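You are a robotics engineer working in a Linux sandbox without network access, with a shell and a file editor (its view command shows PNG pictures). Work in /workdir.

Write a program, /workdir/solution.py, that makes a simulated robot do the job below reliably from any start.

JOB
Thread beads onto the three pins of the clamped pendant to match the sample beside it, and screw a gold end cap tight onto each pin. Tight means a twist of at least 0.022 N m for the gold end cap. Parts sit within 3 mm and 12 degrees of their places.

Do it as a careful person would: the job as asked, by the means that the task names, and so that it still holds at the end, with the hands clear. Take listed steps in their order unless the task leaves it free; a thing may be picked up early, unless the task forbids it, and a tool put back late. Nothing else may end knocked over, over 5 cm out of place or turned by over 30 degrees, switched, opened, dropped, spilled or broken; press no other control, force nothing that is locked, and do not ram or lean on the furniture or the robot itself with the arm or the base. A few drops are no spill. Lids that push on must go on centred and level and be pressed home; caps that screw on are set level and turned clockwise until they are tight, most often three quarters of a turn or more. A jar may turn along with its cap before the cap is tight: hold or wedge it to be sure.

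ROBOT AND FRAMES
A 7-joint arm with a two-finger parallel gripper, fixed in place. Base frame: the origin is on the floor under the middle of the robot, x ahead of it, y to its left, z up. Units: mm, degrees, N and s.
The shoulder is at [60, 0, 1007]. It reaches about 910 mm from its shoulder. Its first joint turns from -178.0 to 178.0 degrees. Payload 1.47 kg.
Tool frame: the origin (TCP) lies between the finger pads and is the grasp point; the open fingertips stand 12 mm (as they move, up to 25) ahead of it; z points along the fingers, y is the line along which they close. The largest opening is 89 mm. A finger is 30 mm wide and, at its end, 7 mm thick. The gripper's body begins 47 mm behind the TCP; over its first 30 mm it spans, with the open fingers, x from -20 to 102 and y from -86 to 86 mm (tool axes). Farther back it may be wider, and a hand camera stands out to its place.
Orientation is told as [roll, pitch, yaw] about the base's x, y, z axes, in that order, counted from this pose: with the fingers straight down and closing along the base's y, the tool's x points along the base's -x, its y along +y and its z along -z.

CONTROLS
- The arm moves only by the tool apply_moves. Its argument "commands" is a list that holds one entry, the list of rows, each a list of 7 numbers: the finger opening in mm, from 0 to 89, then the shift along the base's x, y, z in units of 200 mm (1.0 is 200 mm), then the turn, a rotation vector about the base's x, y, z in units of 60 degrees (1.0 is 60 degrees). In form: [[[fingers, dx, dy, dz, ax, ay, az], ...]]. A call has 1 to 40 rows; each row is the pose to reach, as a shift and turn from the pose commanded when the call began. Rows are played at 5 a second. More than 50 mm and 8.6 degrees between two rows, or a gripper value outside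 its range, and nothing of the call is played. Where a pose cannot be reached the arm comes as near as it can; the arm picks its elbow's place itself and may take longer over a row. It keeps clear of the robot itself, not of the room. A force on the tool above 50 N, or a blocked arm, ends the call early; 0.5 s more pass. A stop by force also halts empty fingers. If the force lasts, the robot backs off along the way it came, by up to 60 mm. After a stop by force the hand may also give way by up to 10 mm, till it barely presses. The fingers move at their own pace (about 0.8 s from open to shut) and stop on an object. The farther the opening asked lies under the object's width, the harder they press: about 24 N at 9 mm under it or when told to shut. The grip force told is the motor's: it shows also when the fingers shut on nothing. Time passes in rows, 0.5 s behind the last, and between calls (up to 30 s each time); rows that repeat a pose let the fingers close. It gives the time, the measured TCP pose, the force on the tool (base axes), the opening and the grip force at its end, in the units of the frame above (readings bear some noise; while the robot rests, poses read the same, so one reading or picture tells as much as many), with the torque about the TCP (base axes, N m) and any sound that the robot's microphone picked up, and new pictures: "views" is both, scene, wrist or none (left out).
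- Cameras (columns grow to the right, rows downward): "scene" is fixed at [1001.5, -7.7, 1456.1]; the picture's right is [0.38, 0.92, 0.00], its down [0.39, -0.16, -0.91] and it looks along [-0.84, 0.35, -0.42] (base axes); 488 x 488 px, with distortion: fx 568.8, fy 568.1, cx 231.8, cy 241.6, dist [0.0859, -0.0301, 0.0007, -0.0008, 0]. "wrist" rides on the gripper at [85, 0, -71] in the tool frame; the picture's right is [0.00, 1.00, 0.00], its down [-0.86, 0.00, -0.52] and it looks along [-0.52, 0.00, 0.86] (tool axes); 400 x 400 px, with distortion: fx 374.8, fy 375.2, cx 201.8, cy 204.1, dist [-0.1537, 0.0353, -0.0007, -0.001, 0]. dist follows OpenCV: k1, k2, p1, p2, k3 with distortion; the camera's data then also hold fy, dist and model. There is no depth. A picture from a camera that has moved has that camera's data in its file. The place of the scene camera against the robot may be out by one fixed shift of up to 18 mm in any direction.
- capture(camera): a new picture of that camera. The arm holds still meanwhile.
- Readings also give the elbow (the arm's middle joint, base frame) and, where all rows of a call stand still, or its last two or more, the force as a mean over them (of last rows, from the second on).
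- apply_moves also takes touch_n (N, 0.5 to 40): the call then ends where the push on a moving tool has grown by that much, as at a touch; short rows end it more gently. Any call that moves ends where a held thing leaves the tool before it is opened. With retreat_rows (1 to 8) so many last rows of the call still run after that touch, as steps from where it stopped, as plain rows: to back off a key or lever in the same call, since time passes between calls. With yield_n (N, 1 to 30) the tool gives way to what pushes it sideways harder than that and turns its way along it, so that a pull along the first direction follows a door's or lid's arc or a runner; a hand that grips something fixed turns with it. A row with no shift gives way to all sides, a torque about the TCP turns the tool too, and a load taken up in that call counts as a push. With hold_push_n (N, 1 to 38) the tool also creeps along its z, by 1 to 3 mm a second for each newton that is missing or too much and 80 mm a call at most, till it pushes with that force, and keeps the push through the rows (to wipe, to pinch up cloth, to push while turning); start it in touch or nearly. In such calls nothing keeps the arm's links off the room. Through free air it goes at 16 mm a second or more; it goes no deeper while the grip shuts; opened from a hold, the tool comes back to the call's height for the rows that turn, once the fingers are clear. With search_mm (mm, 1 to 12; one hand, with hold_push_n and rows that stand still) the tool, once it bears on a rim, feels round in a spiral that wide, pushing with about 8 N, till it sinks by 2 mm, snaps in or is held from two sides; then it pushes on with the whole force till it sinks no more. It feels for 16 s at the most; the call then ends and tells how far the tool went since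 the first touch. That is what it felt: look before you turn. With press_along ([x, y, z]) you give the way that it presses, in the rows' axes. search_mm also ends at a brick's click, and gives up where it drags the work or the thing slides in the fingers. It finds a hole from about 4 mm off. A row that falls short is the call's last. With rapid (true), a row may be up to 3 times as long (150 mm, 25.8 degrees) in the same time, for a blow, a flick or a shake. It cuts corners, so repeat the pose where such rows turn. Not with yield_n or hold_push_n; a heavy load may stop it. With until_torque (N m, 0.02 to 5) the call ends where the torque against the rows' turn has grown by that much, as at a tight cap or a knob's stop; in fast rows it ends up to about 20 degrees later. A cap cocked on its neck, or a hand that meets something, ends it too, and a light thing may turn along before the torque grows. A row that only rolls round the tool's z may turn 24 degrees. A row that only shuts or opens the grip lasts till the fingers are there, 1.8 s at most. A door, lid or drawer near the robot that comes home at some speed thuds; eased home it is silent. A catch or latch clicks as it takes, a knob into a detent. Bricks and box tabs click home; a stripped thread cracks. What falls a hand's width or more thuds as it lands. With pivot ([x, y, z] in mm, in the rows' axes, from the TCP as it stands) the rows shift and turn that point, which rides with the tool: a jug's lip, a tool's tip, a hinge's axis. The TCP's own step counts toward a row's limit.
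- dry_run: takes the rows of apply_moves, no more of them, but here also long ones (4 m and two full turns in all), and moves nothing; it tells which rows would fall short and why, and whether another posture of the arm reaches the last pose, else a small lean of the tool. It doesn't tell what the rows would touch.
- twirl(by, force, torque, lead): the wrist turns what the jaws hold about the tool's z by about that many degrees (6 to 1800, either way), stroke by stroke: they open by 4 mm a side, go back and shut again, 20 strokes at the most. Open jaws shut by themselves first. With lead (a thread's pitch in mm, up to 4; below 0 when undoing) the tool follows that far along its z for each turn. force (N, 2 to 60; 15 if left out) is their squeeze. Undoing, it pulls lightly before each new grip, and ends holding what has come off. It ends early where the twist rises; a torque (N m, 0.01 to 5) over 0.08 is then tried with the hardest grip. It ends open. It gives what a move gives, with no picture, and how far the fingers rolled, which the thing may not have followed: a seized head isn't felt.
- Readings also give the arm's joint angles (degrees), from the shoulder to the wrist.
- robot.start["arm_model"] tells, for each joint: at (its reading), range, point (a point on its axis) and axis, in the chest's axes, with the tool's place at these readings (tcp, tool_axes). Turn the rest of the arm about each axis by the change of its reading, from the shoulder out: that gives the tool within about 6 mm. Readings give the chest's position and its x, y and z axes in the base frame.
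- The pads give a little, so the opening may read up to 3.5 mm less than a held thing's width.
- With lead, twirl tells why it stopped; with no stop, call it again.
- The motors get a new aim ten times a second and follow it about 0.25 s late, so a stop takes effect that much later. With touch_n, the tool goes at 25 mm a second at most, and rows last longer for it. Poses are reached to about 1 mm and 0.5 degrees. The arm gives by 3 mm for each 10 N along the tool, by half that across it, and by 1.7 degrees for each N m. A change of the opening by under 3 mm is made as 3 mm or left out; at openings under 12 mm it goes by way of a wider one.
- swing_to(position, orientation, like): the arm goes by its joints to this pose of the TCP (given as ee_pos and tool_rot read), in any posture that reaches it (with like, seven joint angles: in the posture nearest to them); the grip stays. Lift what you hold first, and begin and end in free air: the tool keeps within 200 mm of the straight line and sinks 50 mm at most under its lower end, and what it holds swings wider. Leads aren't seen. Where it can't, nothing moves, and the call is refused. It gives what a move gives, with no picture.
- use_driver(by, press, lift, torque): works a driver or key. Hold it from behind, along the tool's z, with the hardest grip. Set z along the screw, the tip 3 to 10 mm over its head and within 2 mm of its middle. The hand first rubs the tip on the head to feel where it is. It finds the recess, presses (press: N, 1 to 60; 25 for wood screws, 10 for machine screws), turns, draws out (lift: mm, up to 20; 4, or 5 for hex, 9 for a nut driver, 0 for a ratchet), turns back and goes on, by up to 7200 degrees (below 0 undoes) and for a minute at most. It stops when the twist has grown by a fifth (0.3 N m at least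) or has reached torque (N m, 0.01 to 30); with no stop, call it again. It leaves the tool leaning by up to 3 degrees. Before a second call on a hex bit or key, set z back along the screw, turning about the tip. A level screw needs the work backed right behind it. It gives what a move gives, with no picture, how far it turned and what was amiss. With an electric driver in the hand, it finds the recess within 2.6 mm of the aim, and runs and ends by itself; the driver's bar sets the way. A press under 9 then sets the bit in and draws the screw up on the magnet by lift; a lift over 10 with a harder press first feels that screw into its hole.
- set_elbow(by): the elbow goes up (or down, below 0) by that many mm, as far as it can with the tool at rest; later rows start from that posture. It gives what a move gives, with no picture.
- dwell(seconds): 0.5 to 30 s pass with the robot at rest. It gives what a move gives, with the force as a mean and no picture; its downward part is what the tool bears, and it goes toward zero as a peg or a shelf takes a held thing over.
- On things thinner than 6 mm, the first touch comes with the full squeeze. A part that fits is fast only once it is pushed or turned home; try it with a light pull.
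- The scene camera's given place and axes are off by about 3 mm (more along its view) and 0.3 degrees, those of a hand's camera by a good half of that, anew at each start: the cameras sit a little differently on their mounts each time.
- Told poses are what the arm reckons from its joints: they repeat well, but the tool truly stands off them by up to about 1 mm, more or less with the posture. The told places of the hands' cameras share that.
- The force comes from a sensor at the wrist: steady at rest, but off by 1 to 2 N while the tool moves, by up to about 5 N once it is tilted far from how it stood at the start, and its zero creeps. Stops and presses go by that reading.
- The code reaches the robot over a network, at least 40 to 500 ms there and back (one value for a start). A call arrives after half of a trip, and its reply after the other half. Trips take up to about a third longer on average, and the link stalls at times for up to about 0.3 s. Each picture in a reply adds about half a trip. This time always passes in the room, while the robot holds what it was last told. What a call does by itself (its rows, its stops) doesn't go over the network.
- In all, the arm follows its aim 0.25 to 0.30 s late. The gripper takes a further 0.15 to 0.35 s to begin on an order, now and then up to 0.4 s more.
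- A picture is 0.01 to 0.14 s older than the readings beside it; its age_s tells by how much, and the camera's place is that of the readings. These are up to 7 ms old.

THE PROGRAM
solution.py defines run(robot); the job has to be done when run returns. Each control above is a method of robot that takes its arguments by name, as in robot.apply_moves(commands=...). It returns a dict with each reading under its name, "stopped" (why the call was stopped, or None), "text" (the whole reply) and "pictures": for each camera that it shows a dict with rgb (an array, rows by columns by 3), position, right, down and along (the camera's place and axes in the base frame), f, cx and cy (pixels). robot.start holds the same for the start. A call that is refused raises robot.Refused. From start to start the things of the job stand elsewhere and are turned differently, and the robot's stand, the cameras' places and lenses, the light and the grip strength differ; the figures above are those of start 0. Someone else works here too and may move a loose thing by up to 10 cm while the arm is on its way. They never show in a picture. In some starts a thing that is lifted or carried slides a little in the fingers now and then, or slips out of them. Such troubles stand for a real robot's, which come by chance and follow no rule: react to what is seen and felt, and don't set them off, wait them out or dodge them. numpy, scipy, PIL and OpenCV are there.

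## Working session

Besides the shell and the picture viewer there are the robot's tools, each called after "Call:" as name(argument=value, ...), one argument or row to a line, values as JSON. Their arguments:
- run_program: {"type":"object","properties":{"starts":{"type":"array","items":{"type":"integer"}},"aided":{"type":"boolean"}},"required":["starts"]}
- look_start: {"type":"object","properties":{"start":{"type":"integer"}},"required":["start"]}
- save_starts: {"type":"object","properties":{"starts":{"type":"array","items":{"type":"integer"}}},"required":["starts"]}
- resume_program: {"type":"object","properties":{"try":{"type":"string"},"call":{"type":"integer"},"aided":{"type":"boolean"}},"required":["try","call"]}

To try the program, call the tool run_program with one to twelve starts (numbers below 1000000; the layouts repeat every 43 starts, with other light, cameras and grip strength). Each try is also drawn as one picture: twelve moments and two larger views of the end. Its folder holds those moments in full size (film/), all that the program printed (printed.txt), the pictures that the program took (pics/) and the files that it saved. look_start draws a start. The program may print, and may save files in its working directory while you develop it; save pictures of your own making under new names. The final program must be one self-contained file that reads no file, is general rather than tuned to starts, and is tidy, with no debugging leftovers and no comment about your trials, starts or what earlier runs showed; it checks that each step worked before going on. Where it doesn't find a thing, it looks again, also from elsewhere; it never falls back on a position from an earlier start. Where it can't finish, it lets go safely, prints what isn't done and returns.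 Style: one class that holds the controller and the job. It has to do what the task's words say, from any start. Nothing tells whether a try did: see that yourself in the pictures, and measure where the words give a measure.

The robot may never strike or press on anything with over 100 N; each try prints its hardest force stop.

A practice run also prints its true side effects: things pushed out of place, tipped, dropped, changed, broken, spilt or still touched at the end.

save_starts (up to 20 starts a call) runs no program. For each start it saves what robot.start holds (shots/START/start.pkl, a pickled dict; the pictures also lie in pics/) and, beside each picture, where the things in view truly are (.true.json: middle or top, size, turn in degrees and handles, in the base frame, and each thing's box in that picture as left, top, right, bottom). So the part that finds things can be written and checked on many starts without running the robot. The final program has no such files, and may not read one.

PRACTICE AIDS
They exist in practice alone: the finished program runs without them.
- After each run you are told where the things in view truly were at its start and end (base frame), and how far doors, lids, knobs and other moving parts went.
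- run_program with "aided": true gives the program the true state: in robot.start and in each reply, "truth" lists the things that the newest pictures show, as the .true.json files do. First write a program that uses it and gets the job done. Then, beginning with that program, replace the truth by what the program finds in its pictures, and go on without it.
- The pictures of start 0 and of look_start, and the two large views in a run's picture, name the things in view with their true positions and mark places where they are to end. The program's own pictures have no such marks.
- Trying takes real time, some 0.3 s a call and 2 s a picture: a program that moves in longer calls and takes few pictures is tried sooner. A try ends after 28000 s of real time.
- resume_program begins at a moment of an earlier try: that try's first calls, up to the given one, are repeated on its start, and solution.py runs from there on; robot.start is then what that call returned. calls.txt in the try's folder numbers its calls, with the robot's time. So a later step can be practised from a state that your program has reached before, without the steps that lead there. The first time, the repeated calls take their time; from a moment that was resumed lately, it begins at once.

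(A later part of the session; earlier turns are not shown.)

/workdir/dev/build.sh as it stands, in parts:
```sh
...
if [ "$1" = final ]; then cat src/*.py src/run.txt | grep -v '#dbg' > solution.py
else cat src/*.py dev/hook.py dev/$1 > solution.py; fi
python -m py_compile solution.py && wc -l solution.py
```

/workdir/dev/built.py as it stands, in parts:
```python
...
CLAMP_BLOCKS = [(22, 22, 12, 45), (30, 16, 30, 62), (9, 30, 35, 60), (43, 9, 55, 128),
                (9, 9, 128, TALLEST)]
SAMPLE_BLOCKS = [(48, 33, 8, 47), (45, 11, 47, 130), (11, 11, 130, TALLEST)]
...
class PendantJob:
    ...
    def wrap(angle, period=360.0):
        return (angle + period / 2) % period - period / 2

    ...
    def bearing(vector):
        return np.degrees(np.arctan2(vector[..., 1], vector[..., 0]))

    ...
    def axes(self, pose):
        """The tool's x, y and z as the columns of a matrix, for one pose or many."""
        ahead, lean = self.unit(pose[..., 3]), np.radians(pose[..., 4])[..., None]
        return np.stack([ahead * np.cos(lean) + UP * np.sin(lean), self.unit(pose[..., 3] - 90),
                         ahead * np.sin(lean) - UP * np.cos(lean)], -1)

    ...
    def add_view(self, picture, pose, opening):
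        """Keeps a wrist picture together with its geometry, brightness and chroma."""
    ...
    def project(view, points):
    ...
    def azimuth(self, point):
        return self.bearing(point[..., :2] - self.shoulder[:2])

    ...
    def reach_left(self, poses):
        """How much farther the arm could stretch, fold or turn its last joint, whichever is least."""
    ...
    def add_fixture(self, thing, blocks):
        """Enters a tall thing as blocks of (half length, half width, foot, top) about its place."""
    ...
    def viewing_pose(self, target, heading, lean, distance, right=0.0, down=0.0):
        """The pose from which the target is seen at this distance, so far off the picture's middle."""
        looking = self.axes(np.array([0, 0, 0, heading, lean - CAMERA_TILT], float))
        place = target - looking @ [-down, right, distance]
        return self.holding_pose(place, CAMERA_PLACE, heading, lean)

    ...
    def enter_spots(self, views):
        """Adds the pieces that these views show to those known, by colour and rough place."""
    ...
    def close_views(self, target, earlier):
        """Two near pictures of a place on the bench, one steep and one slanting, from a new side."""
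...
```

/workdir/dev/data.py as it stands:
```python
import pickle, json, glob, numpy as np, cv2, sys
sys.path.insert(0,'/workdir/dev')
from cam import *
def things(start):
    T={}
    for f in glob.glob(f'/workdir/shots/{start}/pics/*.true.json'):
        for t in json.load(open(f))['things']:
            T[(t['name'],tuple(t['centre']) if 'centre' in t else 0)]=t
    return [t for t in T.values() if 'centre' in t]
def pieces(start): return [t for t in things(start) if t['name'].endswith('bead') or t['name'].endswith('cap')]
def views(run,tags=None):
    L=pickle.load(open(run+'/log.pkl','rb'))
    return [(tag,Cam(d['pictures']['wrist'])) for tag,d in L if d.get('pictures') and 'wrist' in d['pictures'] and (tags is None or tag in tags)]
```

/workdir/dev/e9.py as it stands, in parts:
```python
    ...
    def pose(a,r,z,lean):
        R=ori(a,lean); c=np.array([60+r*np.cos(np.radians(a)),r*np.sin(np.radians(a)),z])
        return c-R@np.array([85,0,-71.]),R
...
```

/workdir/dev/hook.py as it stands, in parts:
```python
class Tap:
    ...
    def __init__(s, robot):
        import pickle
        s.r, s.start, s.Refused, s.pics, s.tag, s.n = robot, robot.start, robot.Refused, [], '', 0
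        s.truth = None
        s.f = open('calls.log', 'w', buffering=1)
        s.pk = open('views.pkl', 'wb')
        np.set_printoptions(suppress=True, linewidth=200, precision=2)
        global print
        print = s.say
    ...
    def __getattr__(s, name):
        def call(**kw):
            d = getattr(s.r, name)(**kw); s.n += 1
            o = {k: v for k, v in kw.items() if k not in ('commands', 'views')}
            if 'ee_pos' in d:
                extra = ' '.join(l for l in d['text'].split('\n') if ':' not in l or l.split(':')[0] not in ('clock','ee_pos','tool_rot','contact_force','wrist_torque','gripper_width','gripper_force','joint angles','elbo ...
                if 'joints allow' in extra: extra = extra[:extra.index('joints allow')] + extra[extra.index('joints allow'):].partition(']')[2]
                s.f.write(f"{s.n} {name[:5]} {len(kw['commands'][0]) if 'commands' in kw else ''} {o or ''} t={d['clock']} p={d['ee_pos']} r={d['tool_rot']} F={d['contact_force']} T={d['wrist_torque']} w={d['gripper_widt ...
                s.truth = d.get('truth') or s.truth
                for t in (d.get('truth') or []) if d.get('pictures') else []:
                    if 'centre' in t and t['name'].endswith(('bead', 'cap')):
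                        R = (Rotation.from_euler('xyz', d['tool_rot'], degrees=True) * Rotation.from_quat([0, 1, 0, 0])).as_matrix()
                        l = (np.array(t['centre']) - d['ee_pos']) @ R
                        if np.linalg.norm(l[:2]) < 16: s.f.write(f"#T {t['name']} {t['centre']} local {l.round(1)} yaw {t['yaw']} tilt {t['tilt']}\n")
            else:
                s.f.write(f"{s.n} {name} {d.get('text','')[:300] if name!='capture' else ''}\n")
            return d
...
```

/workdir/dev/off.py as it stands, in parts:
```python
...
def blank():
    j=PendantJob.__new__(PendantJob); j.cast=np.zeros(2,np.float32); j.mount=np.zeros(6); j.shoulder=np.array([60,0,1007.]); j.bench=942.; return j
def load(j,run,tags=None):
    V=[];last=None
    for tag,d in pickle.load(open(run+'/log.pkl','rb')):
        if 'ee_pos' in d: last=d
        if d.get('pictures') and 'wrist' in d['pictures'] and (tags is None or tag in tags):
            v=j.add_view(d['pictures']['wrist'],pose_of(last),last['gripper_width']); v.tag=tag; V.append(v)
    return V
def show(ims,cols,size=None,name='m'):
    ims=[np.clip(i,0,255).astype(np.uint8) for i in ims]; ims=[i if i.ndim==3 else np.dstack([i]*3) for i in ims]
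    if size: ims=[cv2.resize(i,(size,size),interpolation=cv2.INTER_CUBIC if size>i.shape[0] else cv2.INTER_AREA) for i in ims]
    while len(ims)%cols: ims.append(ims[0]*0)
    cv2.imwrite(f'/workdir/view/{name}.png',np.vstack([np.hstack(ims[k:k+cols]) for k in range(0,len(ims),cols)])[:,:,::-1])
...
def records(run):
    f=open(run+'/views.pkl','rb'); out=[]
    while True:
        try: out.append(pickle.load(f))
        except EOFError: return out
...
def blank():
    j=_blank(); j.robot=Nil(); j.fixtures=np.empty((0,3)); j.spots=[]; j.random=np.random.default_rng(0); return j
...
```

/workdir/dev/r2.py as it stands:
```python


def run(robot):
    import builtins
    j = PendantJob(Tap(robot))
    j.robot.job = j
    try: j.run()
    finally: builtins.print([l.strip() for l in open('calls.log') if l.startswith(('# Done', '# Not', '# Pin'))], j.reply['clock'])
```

```bash
cd /workdir; du -sh runs/017_*; df -h . | tail -1; for s in 0 2 5; do grep '^#' runs/017_start$s/calls.log | grep -v '^# view' | head -24 | cut -c1-230; echo; done
```

```text
7.0G	runs/017_start0
7.2G	runs/017_start2
84M	runs/017_start40
6.5G	runs/017_start5
/dev/vda        252G   23G   59G  29% /
# clamp namespace(match=np.float32(0.6654839), turn=np.float64(132.0), place=array([268.7 , 317.47, 947.  ])) 947.0 [0.08 0.04]
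#T pink barrel bead [327.0, 349.0, 947.0] local [  7.2   1.3 184.7] yaw -70.0 tilt 0
# pins [ 291.97  289.21 1016.5   267.99  313.2  1016.5   244.09  337.12 1016.5 ] [ 0.24  1.35  0.   -0.03  0.01  0.03] 0.03004516971977722
# tips [1061.   1057.75 1058.25 1060.75 1059.75]
# tips [1081.75 1081.   1081.5  1092.25 1081.25]
# tips [1060.75 1060.25 1060.75 1061.   1059.  ]
# felt True [ 267.99  313.2  1081.5 ] 1079.3999999999999
# pins [ 291.98  289.21 1008.9   267.98  313.17 1008.9   244.06  337.13 1008.9 ] [ 0.24  1.34  2.1  -0.03  0.01  0.03] 0.04252577542546021
# tips [1058.9  1055.65 1054.9  1058.65 1057.4 ]
# tips [1079.65 1079.15 1079.4  1090.15 1079.15]
# tips [1058.65 1058.15 1058.65 1059.15 1056.9 ]
#T white round bead [408.0, 348.0, 947.0] local [-12.3   7.9 328.9] yaw -165.0 tilt 0
# sample namespace(match=np.float32(0.7351708), turn=np.float64(132.0), place=array([426.98,  43.17, 939.4 ]))
# inspect pink [347.23 125.99 948.4 ] cube standing [346.38 124.39 951.17   0.     0.    15.96] 5.5 1.05 | cube leaning 0.82

# clamp namespace(match=np.float32(0.62641406), turn=np.float64(136.0), place=array([240.27, 354.03, 947.9 ])) 947.9 [-0.01  0.01]
# pins [ 260.49  324.43 1017.4   236.58  348.28 1017.4   212.51  372.35 1017.4 ] [-1.72  0.18  0.   -0.   -0.04  0.14] 0.03154374048417452
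# tips [1059.4  1057.9  1056.65 1058.65 1058.9 ]
# tips [1080.4  1080.65 1080.15 1079.15 1079.65]
# tips [1059.4 1059.4 1059.4 1058.9 1057.4]
# felt True [ 236.58  348.28 1080.15] 1079.8999999999999
# pins [ 260.5   324.42 1009.4   236.54  348.29 1009.4   212.53  372.38 1009.4 ] [-1.65  0.07  0.25 -0.   -0.04  0.09] 0.047627774280043056
# tips [1059.15 1057.4  1056.15 1058.4  1058.65]
# tips [1080.15 1080.15 1079.65 1080.65 1079.15]
# tips [1059.15 1059.15 1058.9  1058.9  1056.9 ]
# sample namespace(match=np.float32(0.7906887), turn=np.float64(136.0), place=array([401.54,  90.29, 939.9 ]))

# clamp namespace(match=np.float32(0.726399), turn=np.float64(136.0), place=array([231.45, 419.48, 945.3 ])) 945.3 [ 0.01 -0.03]
# pins [ 256.42  394.91 1014.8   232.48  418.78 1014.8   208.48  442.82 1014.8 ] [ 0.19 -0.04 -0.    0.    0.    0.11] 0.0342335389277757
# tips [1058.55 1060.05 1058.8  1059.8  1060.05]
# tips [1109.55 1080.8  1079.55 1081.05 1081.05]
# tips [1060.55 1059.3  1054.3  1059.3  1060.3 ]
# felt True [ 232.48  418.78 1081.05] 1079.8
# pins [ 256.41  394.91 1009.3   232.46  418.77 1009.3   208.51  442.84 1009.3 ] [ 0.15 -0.07  1.25  0.    0.    0.08] 0.025429334169544404
# tips [1057.55 1058.8  1057.55 1058.8  1058.8 ]
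# tips [1104.05 1079.55 1079.8  1080.05 1079.8 ]
# tips [1059.55 1058.3  1053.05 1058.05 1059.05]
# sample namespace(match=np.float32(0.7198983), turn=np.float64(120.0), place=array([430.46, 142.77, 939.8 ]))
# inspect pink [342.45 243.7  948.8 ] cube standing [343.39 245.59 951.67   0.     0.    16.04] 5.6 1.02 | cube leaning 0.78
```

```bash
cd /workdir; for s in 0 2 5; do grep '^# \(insp\|grip\|hover\|travel\)' runs/017_start$s/calls.log | head -9 | cut -c1-200; grep -n 'view' runs/017_start$s/calls.log | grep '# view' | sed -n 17,34p | tr '\n' ' '; echo; done; grep '^#' runs/017_start40/calls.log | grep -v '^# view' | sed -n '11,200p' | cut -c1-170
python - <<'E'
import pickle,glob,os,shutil
for s in (0,2,5):
    d=f'/workdir/runs/017_start{s}'; f=open(d+'/views.pkl','rb'); R=[pickle.load(f) for _ in range(40)]; f.close()
    with open(d+'/views.pkl','wb') as g:
        for r in R: pickle.dump(r,g)
    shutil.rmtree(d+'/pics',ignore_errors=True)
    L=open(d+'/calls.log').readlines()[:300]; open(d+'/calls.log','w').writelines(L)
E
```

```text
# inspect pink [347.23 125.99 948.4 ] cube standing [346.38 124.39 951.17   0.     0.    15.96] 5.5 1.05 | cube leaning 0.82
53:# view 16 ['close_views', 'inspect'] 55:# view 17 ['close_views', 'inspect'] 58:# view 18 ['look_down', 'find_piece'] 60:# view 19 ['look_down', 'find_piece'] 62:# view 20 ['look_down', 'find_piece'] 64:# view 21 ['look_down', 'find_piece'] 66:# view 22 ['look_down', 'find_piece'] 68:# view 23 ['look_down', 'find_piece'] 70:# view 24 ['look_down', 'find_piece'] 72:# view 25 ['look_down', 'find_piece'] 74:# view 26 ['look_down', 'find_piece'] 76:# view 27 ['look_down', 'find_piece'] 78:# view 28 ['look_down', 'find_piece'] 80:# view 29 ['look_down', 'find_piece'] 82:# view 30 ['look_down', 'find_piece']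 84:# view 31 ['look_down', 'find_piece'] 86:# view 32 ['look_down', 'find_piece'] 88:# view 33 ['look_down', 'find_piece'] 
52:# view 16 ['look_down', 'find_piece'] 54:# view 17 ['look_down', 'find_piece'] 56:# view 18 ['look_down', 'find_piece'] 58:# view 19 ['look_down', 'find_piece'] 60:# view 20 ['look_down', 'find_piece'] 62:# view 21 ['look_down', 'find_piece'] 64:# view 22 ['look_down', 'find_piece'] 66:# view 23 ['look_down', 'find_piece'] 68:# view 24 ['look_down', 'find_piece'] 70:# view 25 ['look_down', 'find_piece'] 72:# view 26 ['look_down', 'find_piece'] 74:# view 27 ['look_down', 'find_piece'] 76:# view 28 ['look_down', 'find_piece'] 78:# view 29 ['look_down', 'find_piece'] 80:# view 30 ['look_down', 'find_piece'] 82:# view 31 ['look_down', 'find_piece'] 84:# view 32 ['look_down', 'find_piece'] 86:# view 33 ['look_down', 'find_piece'] 
# inspect pink [342.45 243.7  948.8 ] cube standing [343.39 245.59 951.67   0.     0.    16.04] 5.6 1.02 | cube leaning 0.78
52:# view 16 ['close_views', 'inspect'] 54:# view 17 ['close_views', 'inspect'] 57:# view 18 ['look_down', 'find_piece'] 59:# view 19 ['look_down', 'find_piece'] 61:# view 20 ['look_down', 'find_piece'] 63:# view 21 ['look_down', 'find_piece'] 65:# view 22 ['look_down', 'find_piece'] 67:# view 23 ['look_down', 'find_piece'] 69:# view 24 ['look_down', 'find_piece'] 71:# view 25 ['look_down', 'find_piece'] 73:# view 26 ['look_down', 'find_piece'] 75:# view 27 ['look_down', 'find_piece'] 77:# view 28 ['look_down', 'find_piece'] 79:# view 29 ['look_down', 'find_piece'] 81:# view 30 ['look_down', 'find_piece'] 83:# view 31 ['look_down', 'find_piece'] 85:# view 32 ['look_down', 'find_piece'] 87:# view 33 ['look_down', 'find_piece'] 
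# sample namespace(match=np.float32(0.7693088), turn=np.float64(76.0), place=array([ 390.9 , -243.62,  939.5 ]))
# inspect pink [ 362.39 -140.98  948.5 ] cube standing [ 362.4  -138.38  950.9     0.      0.     62.62] 5.1 0.92 | cube lying 0.65
# inspect pink [490.04 149.42 948.5 ] barrel standing [489.33 148.75 947.22   0.     0.     0.  ] 0.3 1.01 | barrel leaning 0.78
# grip [495.14 150.27 966.22  14.73   0.  ] [-6. -0. 19.] True 0 43 0.36
#T pink barrel bead [489.0, 148.0, 947.0] local [-5.9  0.7 41.1] yaw 66.0 tilt 0
# hover [-0.3  -0.19] 0.87
# gripped [-5.86 -0.   19.29] 13.6
#T pink barrel bead [364.0, 48.0, 1084.0] local [-7.2 -0.2 18.2] yaw -38.0 tilt 0
# in hand barrel [-2.85  0.08 -1.08] 1.04 0.0
# set down [416.9  -49.93 952.  ] 7.373857078782521
# inspect pink [417.73 -45.53 948.5 ] barrel standing [416.82 -47.07 952.39   0.     0.     0.  ] 5.5 0.93 | barrel leaning 0.73
# grip [416.82 -47.07 971.39 -75.27   0.  ] [ 0.  0. 19.] True 0 37 0.46
#T pink barrel bead [418.0, -48.0, 952.0] local [ 1.3 -1.  41.4] yaw -45.0 tilt 0
# hover [ 0.26 -0.74] 0.81
# gripped [ 0.35  0.   18.61] 12.9
#T pink barrel bead [364.0, 46.0, 1083.0] local [ 1.4 -0.5 18.3] yaw -65.0 tilt 0
# in hand barrel [-0.48  0.18 -1.78] 0.71 0.0
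# down to -48.8 0.7 12.9
# inspect teal [360.85 -52.47 948.5 ] cube standing [359.43 -51.74 951.22   0.     0.    70.38] 5.4 1.11 | cube leaning 0.78
# grip [362.26 -52.75 971.32 -19.62   0.  ] [-3.  -0.  20.1] True 0 36 0.32
#T teal cube bead [360.0, -53.0, 951.0] local [-1.8  0.7 42.7] yaw -66.0 tilt 0
# hover [ 0.19 -0.21] 0.95
# gripped [-2.9  -0.   19.88] 13.1
#T teal cube bead [364.0, 47.0, 1082.0] local [-2.9  0.4 18.9] yaw -135.0 tilt 0
# in hand cube [ -1.85   0.15 -11.51] 0.59 0.0
# down to -33.7 0.8 13.1
# inspect pale [485.67 -95.94 948.5 ] round standing [483.63 -96.56 951.66   0.     0.     0.  ] 5.4 0.73 | hexagonal leaning 0.68
# grip [483.63 -96.56 971.31 -15.27   0.  ] [ 0.    0.   19.65] True 0 59 0.71
#T white round bead [485.0, -97.0, 952.0] local [ 1.8 -0.3 41.2] yaw 131.0 tilt 0
# hover [0.55 0.69] 0.63
# gripped [ 0.15 -0.   19.54] 14.7
#T white round bead [364.0, 46.0, 1083.0] local [ 0.3 -0.3 19.1] yaw 69.0 tilt 2
# in hand round [-0.64  0.31 -2.45] 0.74 -0.1999999999999993
# down to -20.7 1.0 14.5
#T teal cube bead [341.0, 248.0, 951.0] local [-4.6  7.2 70.3] yaw -69.0 tilt 0
# inspect pink [393.46 198.06 948.5 ] barrel standing [391.45 198.66 953.2    0.     0.     0.  ] 6.3 0.95 | round standing 0.8
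# grip [391.46 201.66 972.2   89.73   0.  ] [-3.  0. 19.] True 0 35 0.29
#T pink barrel bead [392.0, 198.0, 952.0] local [-3.6  0.7 42.3] yaw -69.0 tilt 0
# hover [0.82 1.66] 0.89
# gripped [-3.28  0.   19.01] 12.9
#T pink barrel bead [364.0, 114.0, 1083.0] local [-3.9  0.2 19.1] yaw -69.0 tilt 0
# in hand barrel [ 1.01  0.49 -1.85] 0.68 0.0
# down to -48.0 1.5 12.9
# inspect teal [339.56 197.   948.5 ] barrel standing [341.84 198.63 952.28   0.     0.     0.  ] 5.4 1.06 | barrel leaning 0.8
# inspect teal [340.02 248.07 948.5 ] cube standing [341.78 248.97 951.75   0.     0.    63.8 ] 6.0 1.03 | cube leaning 0.87
# grip [344.48 247.64 971.85 153.8    0.  ] [ 3.  -0.  20.1] True 0 40 0.4
#T teal cube bead [341.0, 248.0, 951.0] local [ 3.6 -0.9 43.1] yaw -69.0 tilt 0
# hover [-0.79 -0.04] 0.99
# gripped [ 3.27  0.   20.06] 13.1
#T teal cube bead [364.0, 114.0, 1082.0] local [ 2.4  0.1 20.1] yaw -135.0 tilt 1
# in hand cube [ 2.    0.02 -7.38] 0.48 0.0
# down to -33.2 1.3 13.1
# inspect pale [481.42 236.57 948.5 ] cube lying [478.36 236.53 946.56 158.93  90.     0.  ] 0.8 0.45 | cube lying 0.39
# inspect pale [476.52 379.87 948.5 ] round standing [473.38 378.02 946.95   0.     0.     0.  ] 0.7 0.71 | hexagonal leaning 0.65
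# grip [467.38 378.04 966.6  179.73   0.  ] [-6.   -0.   19.65] True 0 15 0.0
#T white round bead [472.0, 378.0, 947.0] local [-4.8  0.2 41.3] yaw 105.0 tilt 0
# hover [-0.18  0.38] 0.72
# gripped [-6.05 -0.   20.13] 14.5
#T white round bead [364.0, 116.0, 1082.0] local [-4.6 -0.5 20.3] yaw 16.0 tilt 1
# in hand round [ 2.25  0.41 -3.43] 0.69 0.0
# down to -20.4 1.3 14.5
# inspect pale [376.14 397.85 948.5 ] ribbed standing [372.35 395.89 945.54   0.     0.     0.  ] 1.5 0.63 | ribbed leaning 0.57
# grip [372.35 395.89 967.44  89.73   0.  ] [ 0.   0.  21.9] True 0 0 0.0
#T silver ribbed bead [371.0, 395.0, 944.0] local [-0.4 -1.9 44.8] yaw 57.0 tilt 0
# hover [0.03 0.18] 0.57
# gripped [ 0.49 -0.   22.36] 14.0
#T silver ribbed bead [363.0, 78.0, 1100.0] local [-1.7 -0.5 23.5] yaw 58.0 tilt 0
# in hand ribbed [ -0.72  -0.7  -16.51] 0.48 0.0
# set down [506.97 296.15 945.34] 3.7738571980663664
# inspect pale [511.34 297.53 948.5 ] ribbed standing [507.9  296.24 946.34   0.     0.     0.  ] 2.3 0.63 | ribbed leaning 0.58
# grip [507.9  296.24 968.24 119.73   0.  ] [ 0.   0.  21.9] True 0 4 0.03
#T silver ribbed bead [507.0, 295.0, 944.0] local [-0.4 -0.9 46.1] yaw 62.0 tilt 0
# hover [-0.75  0.69] 0.49
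# gripped [ 0.29  0.   21.66] 14.0
#T silver ribbed bead [364.0, 79.0, 1100.0] local [-0.6 -0.4 23. ] yaw 30.0 tilt 0
# in hand ribbed [  0.69  -0.57 -16.29] 0.46 0.0
# set down [507.19 296.11 946.24] 3.947788881921497
# inspect pale [510.34 297.42 948.5 ] ribbed standing [507.66 296.12 945.31   0.     0.     0.  ] 1.3 0.65 | ribbed leaning 0.62
# inspect pale [507.66 296.12 945.31] ribbed leaning [508.25 295.44 944.22 176.17  16.01   0.  ] -1.2 0.62 | ribbed standing 0.6
# inspect pale [508.25 295.44 944.22] ribbed leaning [508.1  295.28 944.13 176.    16.04   0.  ] -1.3 0.58 | ribbed standing 0.55
# grip [508.1  295.28 968.6   -4.     0.  ] [ 0.    0.   24.47] False -16 225 0.0
#T silver ribbed bead [507.0, 295.0, 944.0] local [-0.7  0.1 46.6] yaw 34.0 tilt 0
# hover [0.9 0. ] 0.82
# gripped [ 0.25 -0.   24.17] 14.5
# set down [506.95 295.23 945.31] 1.497268839019057
# inspect pale [509.84 294.63 948.5 ] ribbed leaning [507.35 296.73 944.13 155.42  16.05   0.  ] -1.3 0.6 | ribbed standing 0.57
# inspect pale [507.35 296.73 944.13] ribbed leaning [506.74 296.81 944.13 153.85  16.     0.  ] -1.3 0.57 | ribbed standing 0.57
# inspect pale [506.74 296.81 944.13] ribbed standing [506.58 296.93 944.66   0.     0.     0.  ] 0.7 0.57 | ribbed leaning 0.57
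# grip [ 506.58  296.93  966.56 -120.27    0.  ] [ 0.   0.  21.9] True 0 0 0.0
#T silver ribbed bead [506.0, 297.0, 944.0] local [ 0.4  0.5 44.5] yaw 39.0 tilt 0
# hover [-0.6  -0.31] 0.43
# gripped [-0.07 -0.   21.94] 13.6
#T silver ribbed bead [364.0, 83.0, 1101.0] local [ 2.4 -0.2 21.8] yaw -112.0 tilt 0
# in hand ribbed [  2.5   -0.7  -12.23] 0.51 0.0
# down to -0.4 70.1 13.6
# searched -62.5 [ 0.2  -2.04]
# down to -67.5 3.0 13.6
# inspect purple [478.22 -58.81 948.5 ] round standing [480.24 -60.36 951.84   0.     0.     0.  ] 5.6 0.98 | round leaning 0.92
# inspect purple [479.59 -58.7  948.5 ] round standing [480.08 -60.56 951.91   0.     0.     0.  ] 5.7 1.0 | round leaning 0.93
# Not finished: no purple hexagonal piece was found.
# Pin 1: 3 beads on, cap not tight.
# Pin 2: 1 beads on, cap not tight.
# Pin 3: 3 beads on, cap not tight.
```

```bash
cd /workdir; python - <<'E'
s=open('dev/hook.py').read()
s=s.replace("            d = getattr(s.r, name)(**kw); s.n += 1\n","            if s.n > s.most or s.job.reply['clock'] - s.t0 > s.longest: raise KeyboardInterrupt('watchdog')\n            d = getattr(s.r, name)(**kw); s.n += 1\n")
s=s.replace("        s.truth = None\n","        s.truth, s.most, s.longest, s.t0 = None, 600, 1100, robot.start['clock']\n")
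open('dev/hook.py','w').write(s)
s=open('dev/r2.py').read()
s=s.replace("    finally:","    except KeyboardInterrupt: builtins.print('WATCHDOG')\n    finally:")
open('dev/r2.py','w').write(s)
s=open('dev/off.py').read()
s+='''
import io, contextlib
def quiet(): return contextlib.redirect_stdout(io.StringIO())
def mk(j,rs):
    V=[]
    for r in rs:
        if 'state' in r and not getattr(j,'fixed',False): j.mount,j.cast=r['state']['mount'],r['state']['cast']
        v=j.add_view(r['picture'],r['pose'],r['opening']); v.tag=r['tag']; v.truth=r.get('truth'); V.append(v)
    return V
def nums(t): return np.array(t.replace(',',' ').split(),float)
def setup2(run):
    """State of a full run after its set-up, from the log."""
    run=run if '/' in run else '/workdir/runs/'+run
    rs=records(run); j=blank(); log=open(run+'/calls.log').read(); j.log=log; j.rs=rs
    st=[r for r in rs if 'survey' in r['tag']][0]['state']; j.mount,j.cast,j.bench=st['mount'],st['cast'],st['bench']
    feet=nums(re.findall(r'# pins \\[(.*?)\\]',log)[-1]).reshape(3,3)
    j.outward=j.bearing(feet[2]-feet[0])-90; j.outward=j.azimuth(feet[1])+j.wrap(j.outward-j.azimuth(feet[1])); j.feet=feet
    j.clamp=SimpleNamespace(turn=j.outward+90,place=np.append(feet[1,:2],j.bench)); j.add_fixture(j.clamp,CLAMP_BLOCKS)
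    m=re.findall(r'# sample namespace\\(match=\\S+ turn=np.float64\\((.*?)\\), place=array\\(\\[(.*?)\\]',log)[-1]
    j.model=SimpleNamespace(turn=float(m[0]),place=nums(m[1])); j.add_fixture(j.model,SAMPLE_BLOCKS)
    j.overview=mk(j,[r for r in rs if 'find_sample' in r['tag']]); j.pose=j.overview[-1].pose
    return j
'''
open('dev/off.py','w').write(s)
E
cd dev; cat > t16.py <<'E'
from off import *
ims=[]
for s in (0,2,5,40):
    j=setup2(f'017_start{s}'); j.enter_spots(j.overview); T=pieces(s)
    j.look=lambda p,o: p
    for sp in j.spots:
        tr=min(T,key=lambda p:np.linalg.norm(sp.place[:2]-p['centre'][:2])); d=np.linalg.norm(sp.place[:2]-tr['centre'][:2])
        ok=len(j.close_views(sp.place,[]))
        if d>9 or not ok: print(s,sp.colour,sp.place,round(float(sp.strength),2),tr['name'] if d<9 else '',ok, j.reach_left(j.viewing_pose(sp.place,j.outward,0,160,-45,-45)))
    for t in T:
        if min(np.linalg.norm(sp.place[:2]-t['centre'][:2]) for sp in j.spots)>9: print(s,'missing',t['name'],t['centre'])
    if s==40: ims+=[v.rgb for v in j.overview[:1]+j.overview[-2:]]+[v.rgb for v in mk(j,[r for r in j.rs if 'side_views' in r['tag']])]
    else: ims+=[v.rgb for v in mk(j,[r for r in j.rs if 'side_views' in r['tag'] ][:1]+[r for r in j.rs if 'look_down' in r['tag'] and 'find_piece' in r['tag']][:1])]
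show(ims,4)
E
python t16.py
```

```text
0 pale [132.71 733.38 948.4 ] 0.51  2 -31.768057738526295
0 pale [-31.29 427.38 948.4 ] 0.5  2 101.41076244230212
0 gold [-10.29 409.38 948.4 ] 0.46  2 104.02389726385982
0 teal [155.82 348.06 948.4 ] 0.77  2 113.56355594098767
0 purple [357.4  266.48 948.4 ] 0.89  2 149.40744886470614
0 pink [317.94 233.72 948.4 ] 0.83 pink barrel bead 0 122.72432271503635
0 pale [251.94 145.72 948.4 ] 0.5  2 22.319341560747688
2 pink [341.51 166.   948.9 ] 0.88  0 113.02316407377265
2 purple [343.96 306.32 948.9 ] 0.89  2 155.55678200201018
2 pink [208.96 392.32 948.9 ] 0.9 pink round bead 0 139.5994388261048
2 gold [ 82.96 319.32 948.9 ] 0.55  2 69.65984798834421
2 pale [101.38 769.51 948.9 ] 0.53  0 -62.318929924773784
5 purple [348.46 386.86 948.8 ] 0.88  2 156.75669799362015
5 pink [255.42 370.03 948.8 ] 0.8 pink barrel bead 0 147.63998901580553
5 teal [115.84 418.11 948.8 ] 0.78  2 124.28920188062483
40 pale [614.52 473.32 948.5 ] 0.53  2 -24.430596965689006
40 teal [341.52 198.32 948.5 ] 0.75  2 95.01353956998179
40 gold [282.52 233.32 948.5 ] 0.47  2 71.43483349607914
40 purple [480.56 -57.67 948.5 ] 0.88  2 145.14718571339282
40 purple [ 418.74 -190.92  948.5 ] 0.86 purple hexagonal bead 0 123.66539825372823
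```

View /workdir/view/m.png

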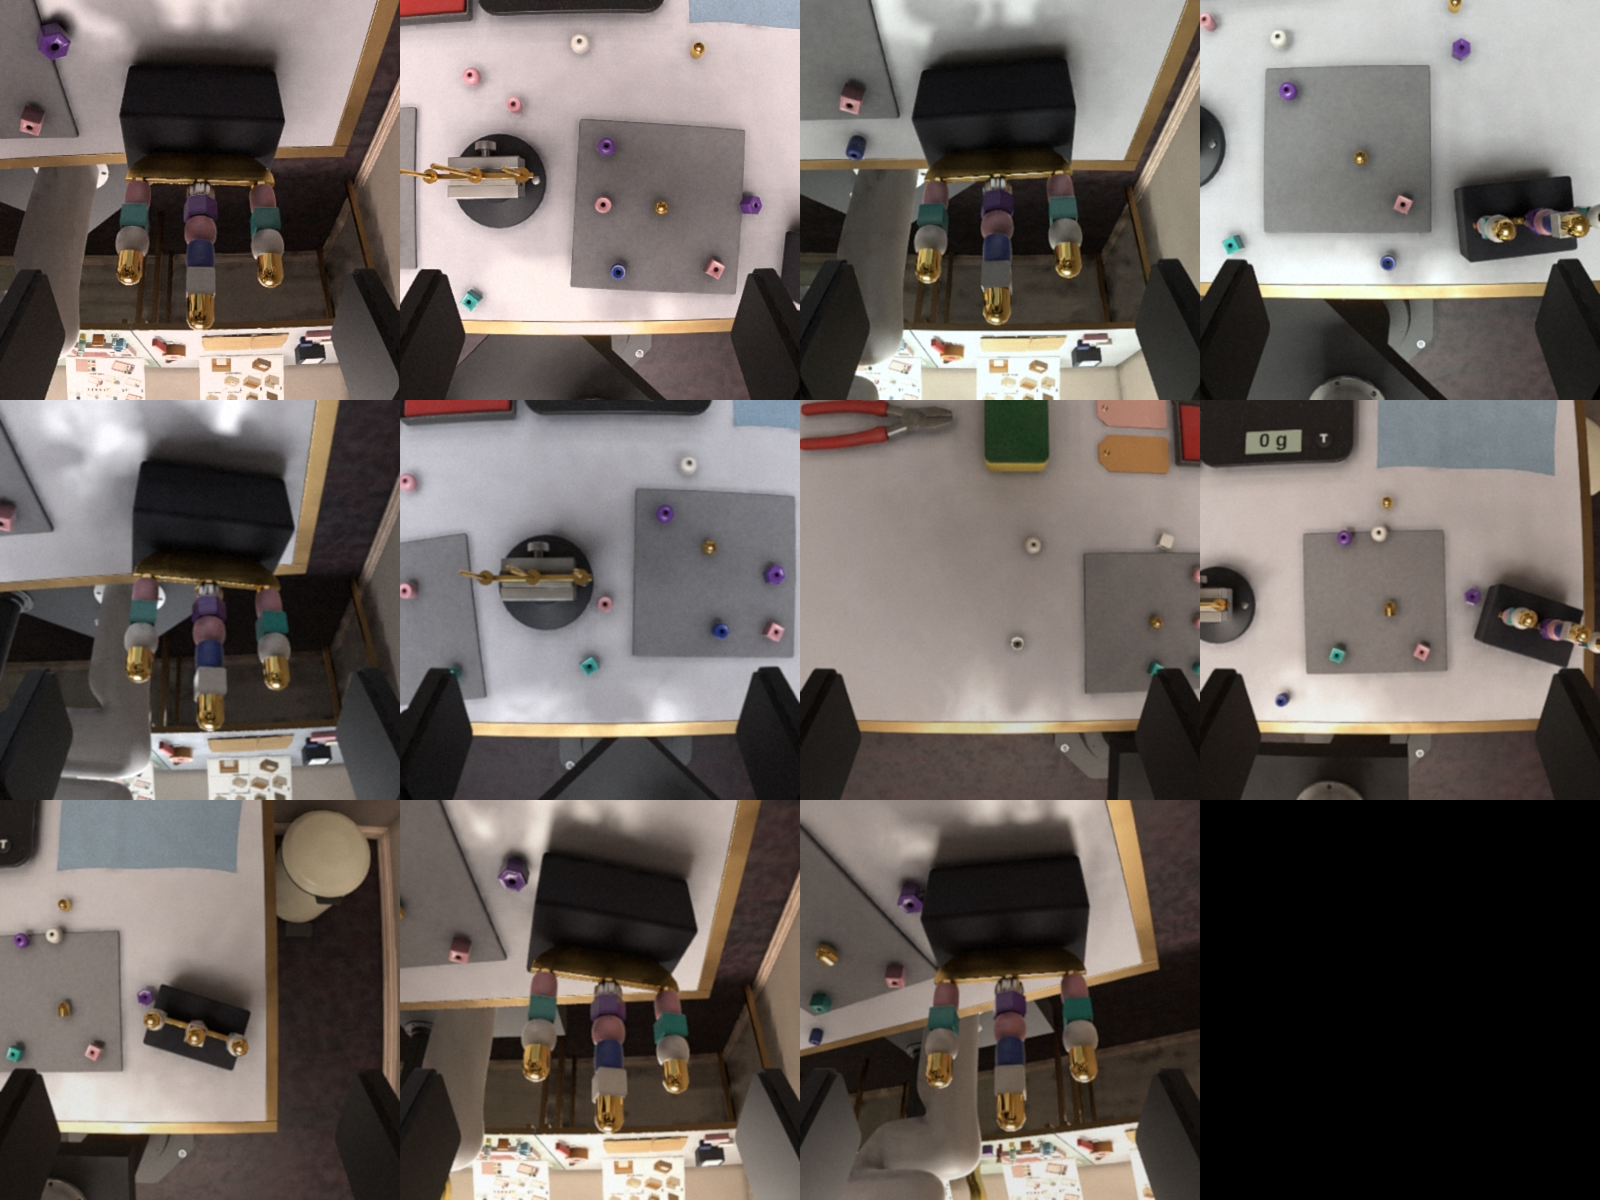

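```bash
cd /workdir/dev; python - <<'E'
from data import *
import collections
c=collections.Counter()
for s in range(43):
    for n in set(t['name'] for t in things(s)): c[n]+=1
print(c)
print(json.load(open(glob.glob('/workdir/shots/5/pics/*scene*.true.json')[0])).keys())
E
cat tab2.py | head -20
cat > t17.py <<'E'
from off import *
j=setup2('017_start40'); ims=[]
for r in j.rs:
    if r['tag'][0]=='bring' or r['tag'][0]=='pick_up':
        v=mk(j,[r])[0]; tool=j.axes(v.pose); c=j.project(v,v.pose[:3]+tool@[0,0,20 if r['tag'][0]=='bring' else 42])
        im=cv2.getRectSubPix(v.rgb,(110,110),tuple(map(float,c))); ims.append(im*200/np.percentile(im,97))
show(ims,6,260)
E
python t17.py
```

```text
Counter({'white round bead': 43, 'blue barrel bead': 43, 'silver ribbed bead': 43, 'pink round bead': 43, 'purple hexagonal bead': 43, 'gold end cap': 43, 'white cube bead': 43, 'teal cube bead': 43, 'pink barrel bead': 43, 'flocked bead board': 29, 'teal barrel bead': 23, 'pink cube bead': 19, 'sample pendant stand': 9, 'purple round bead': 5})
dict_keys(['time_s', 'things'])
import json, collections, numpy as np, pickle
for i in range(43):
    th={}
    for j in (i,i+43,i+86):
      for c in ('scene','wrist'):
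        try:
          for t in json.load(open(f'shots/{j}/pics/000_{c}.true.json'))['things']:
            th[(t['name'],tuple(t['centre']))]=t
        except FileNotFoundError: pass
    B=[t for t in th.values() if t['size'][0]<30]
    P=np.array([t['centre'][:2] for t in B]); r=np.hypot(P[:,0]-60,P[:,1]); az=np.degrees(np.arctan2(P[:,1],P[:,0]-60))
    D=np.linalg.norm(P[:,None]-P[None],axis=2)+np.eye(len(P))*999
    d=pickle.load(open(f'shots/{i}/start.pkl','rb'))
    print(i,len(B),'r %d-%d az %d..%d mind %d'%(r.min(),r.max(),az.min(),az.max(),D.min()),'far',B[r.argmax()]['name'],'| ee',d['ee_pos'],d['tool_rot'][2],'j',np.round(d['joint angles']).astype(int).tolist(),'f',d['pictures']['wrist']['f'])
```

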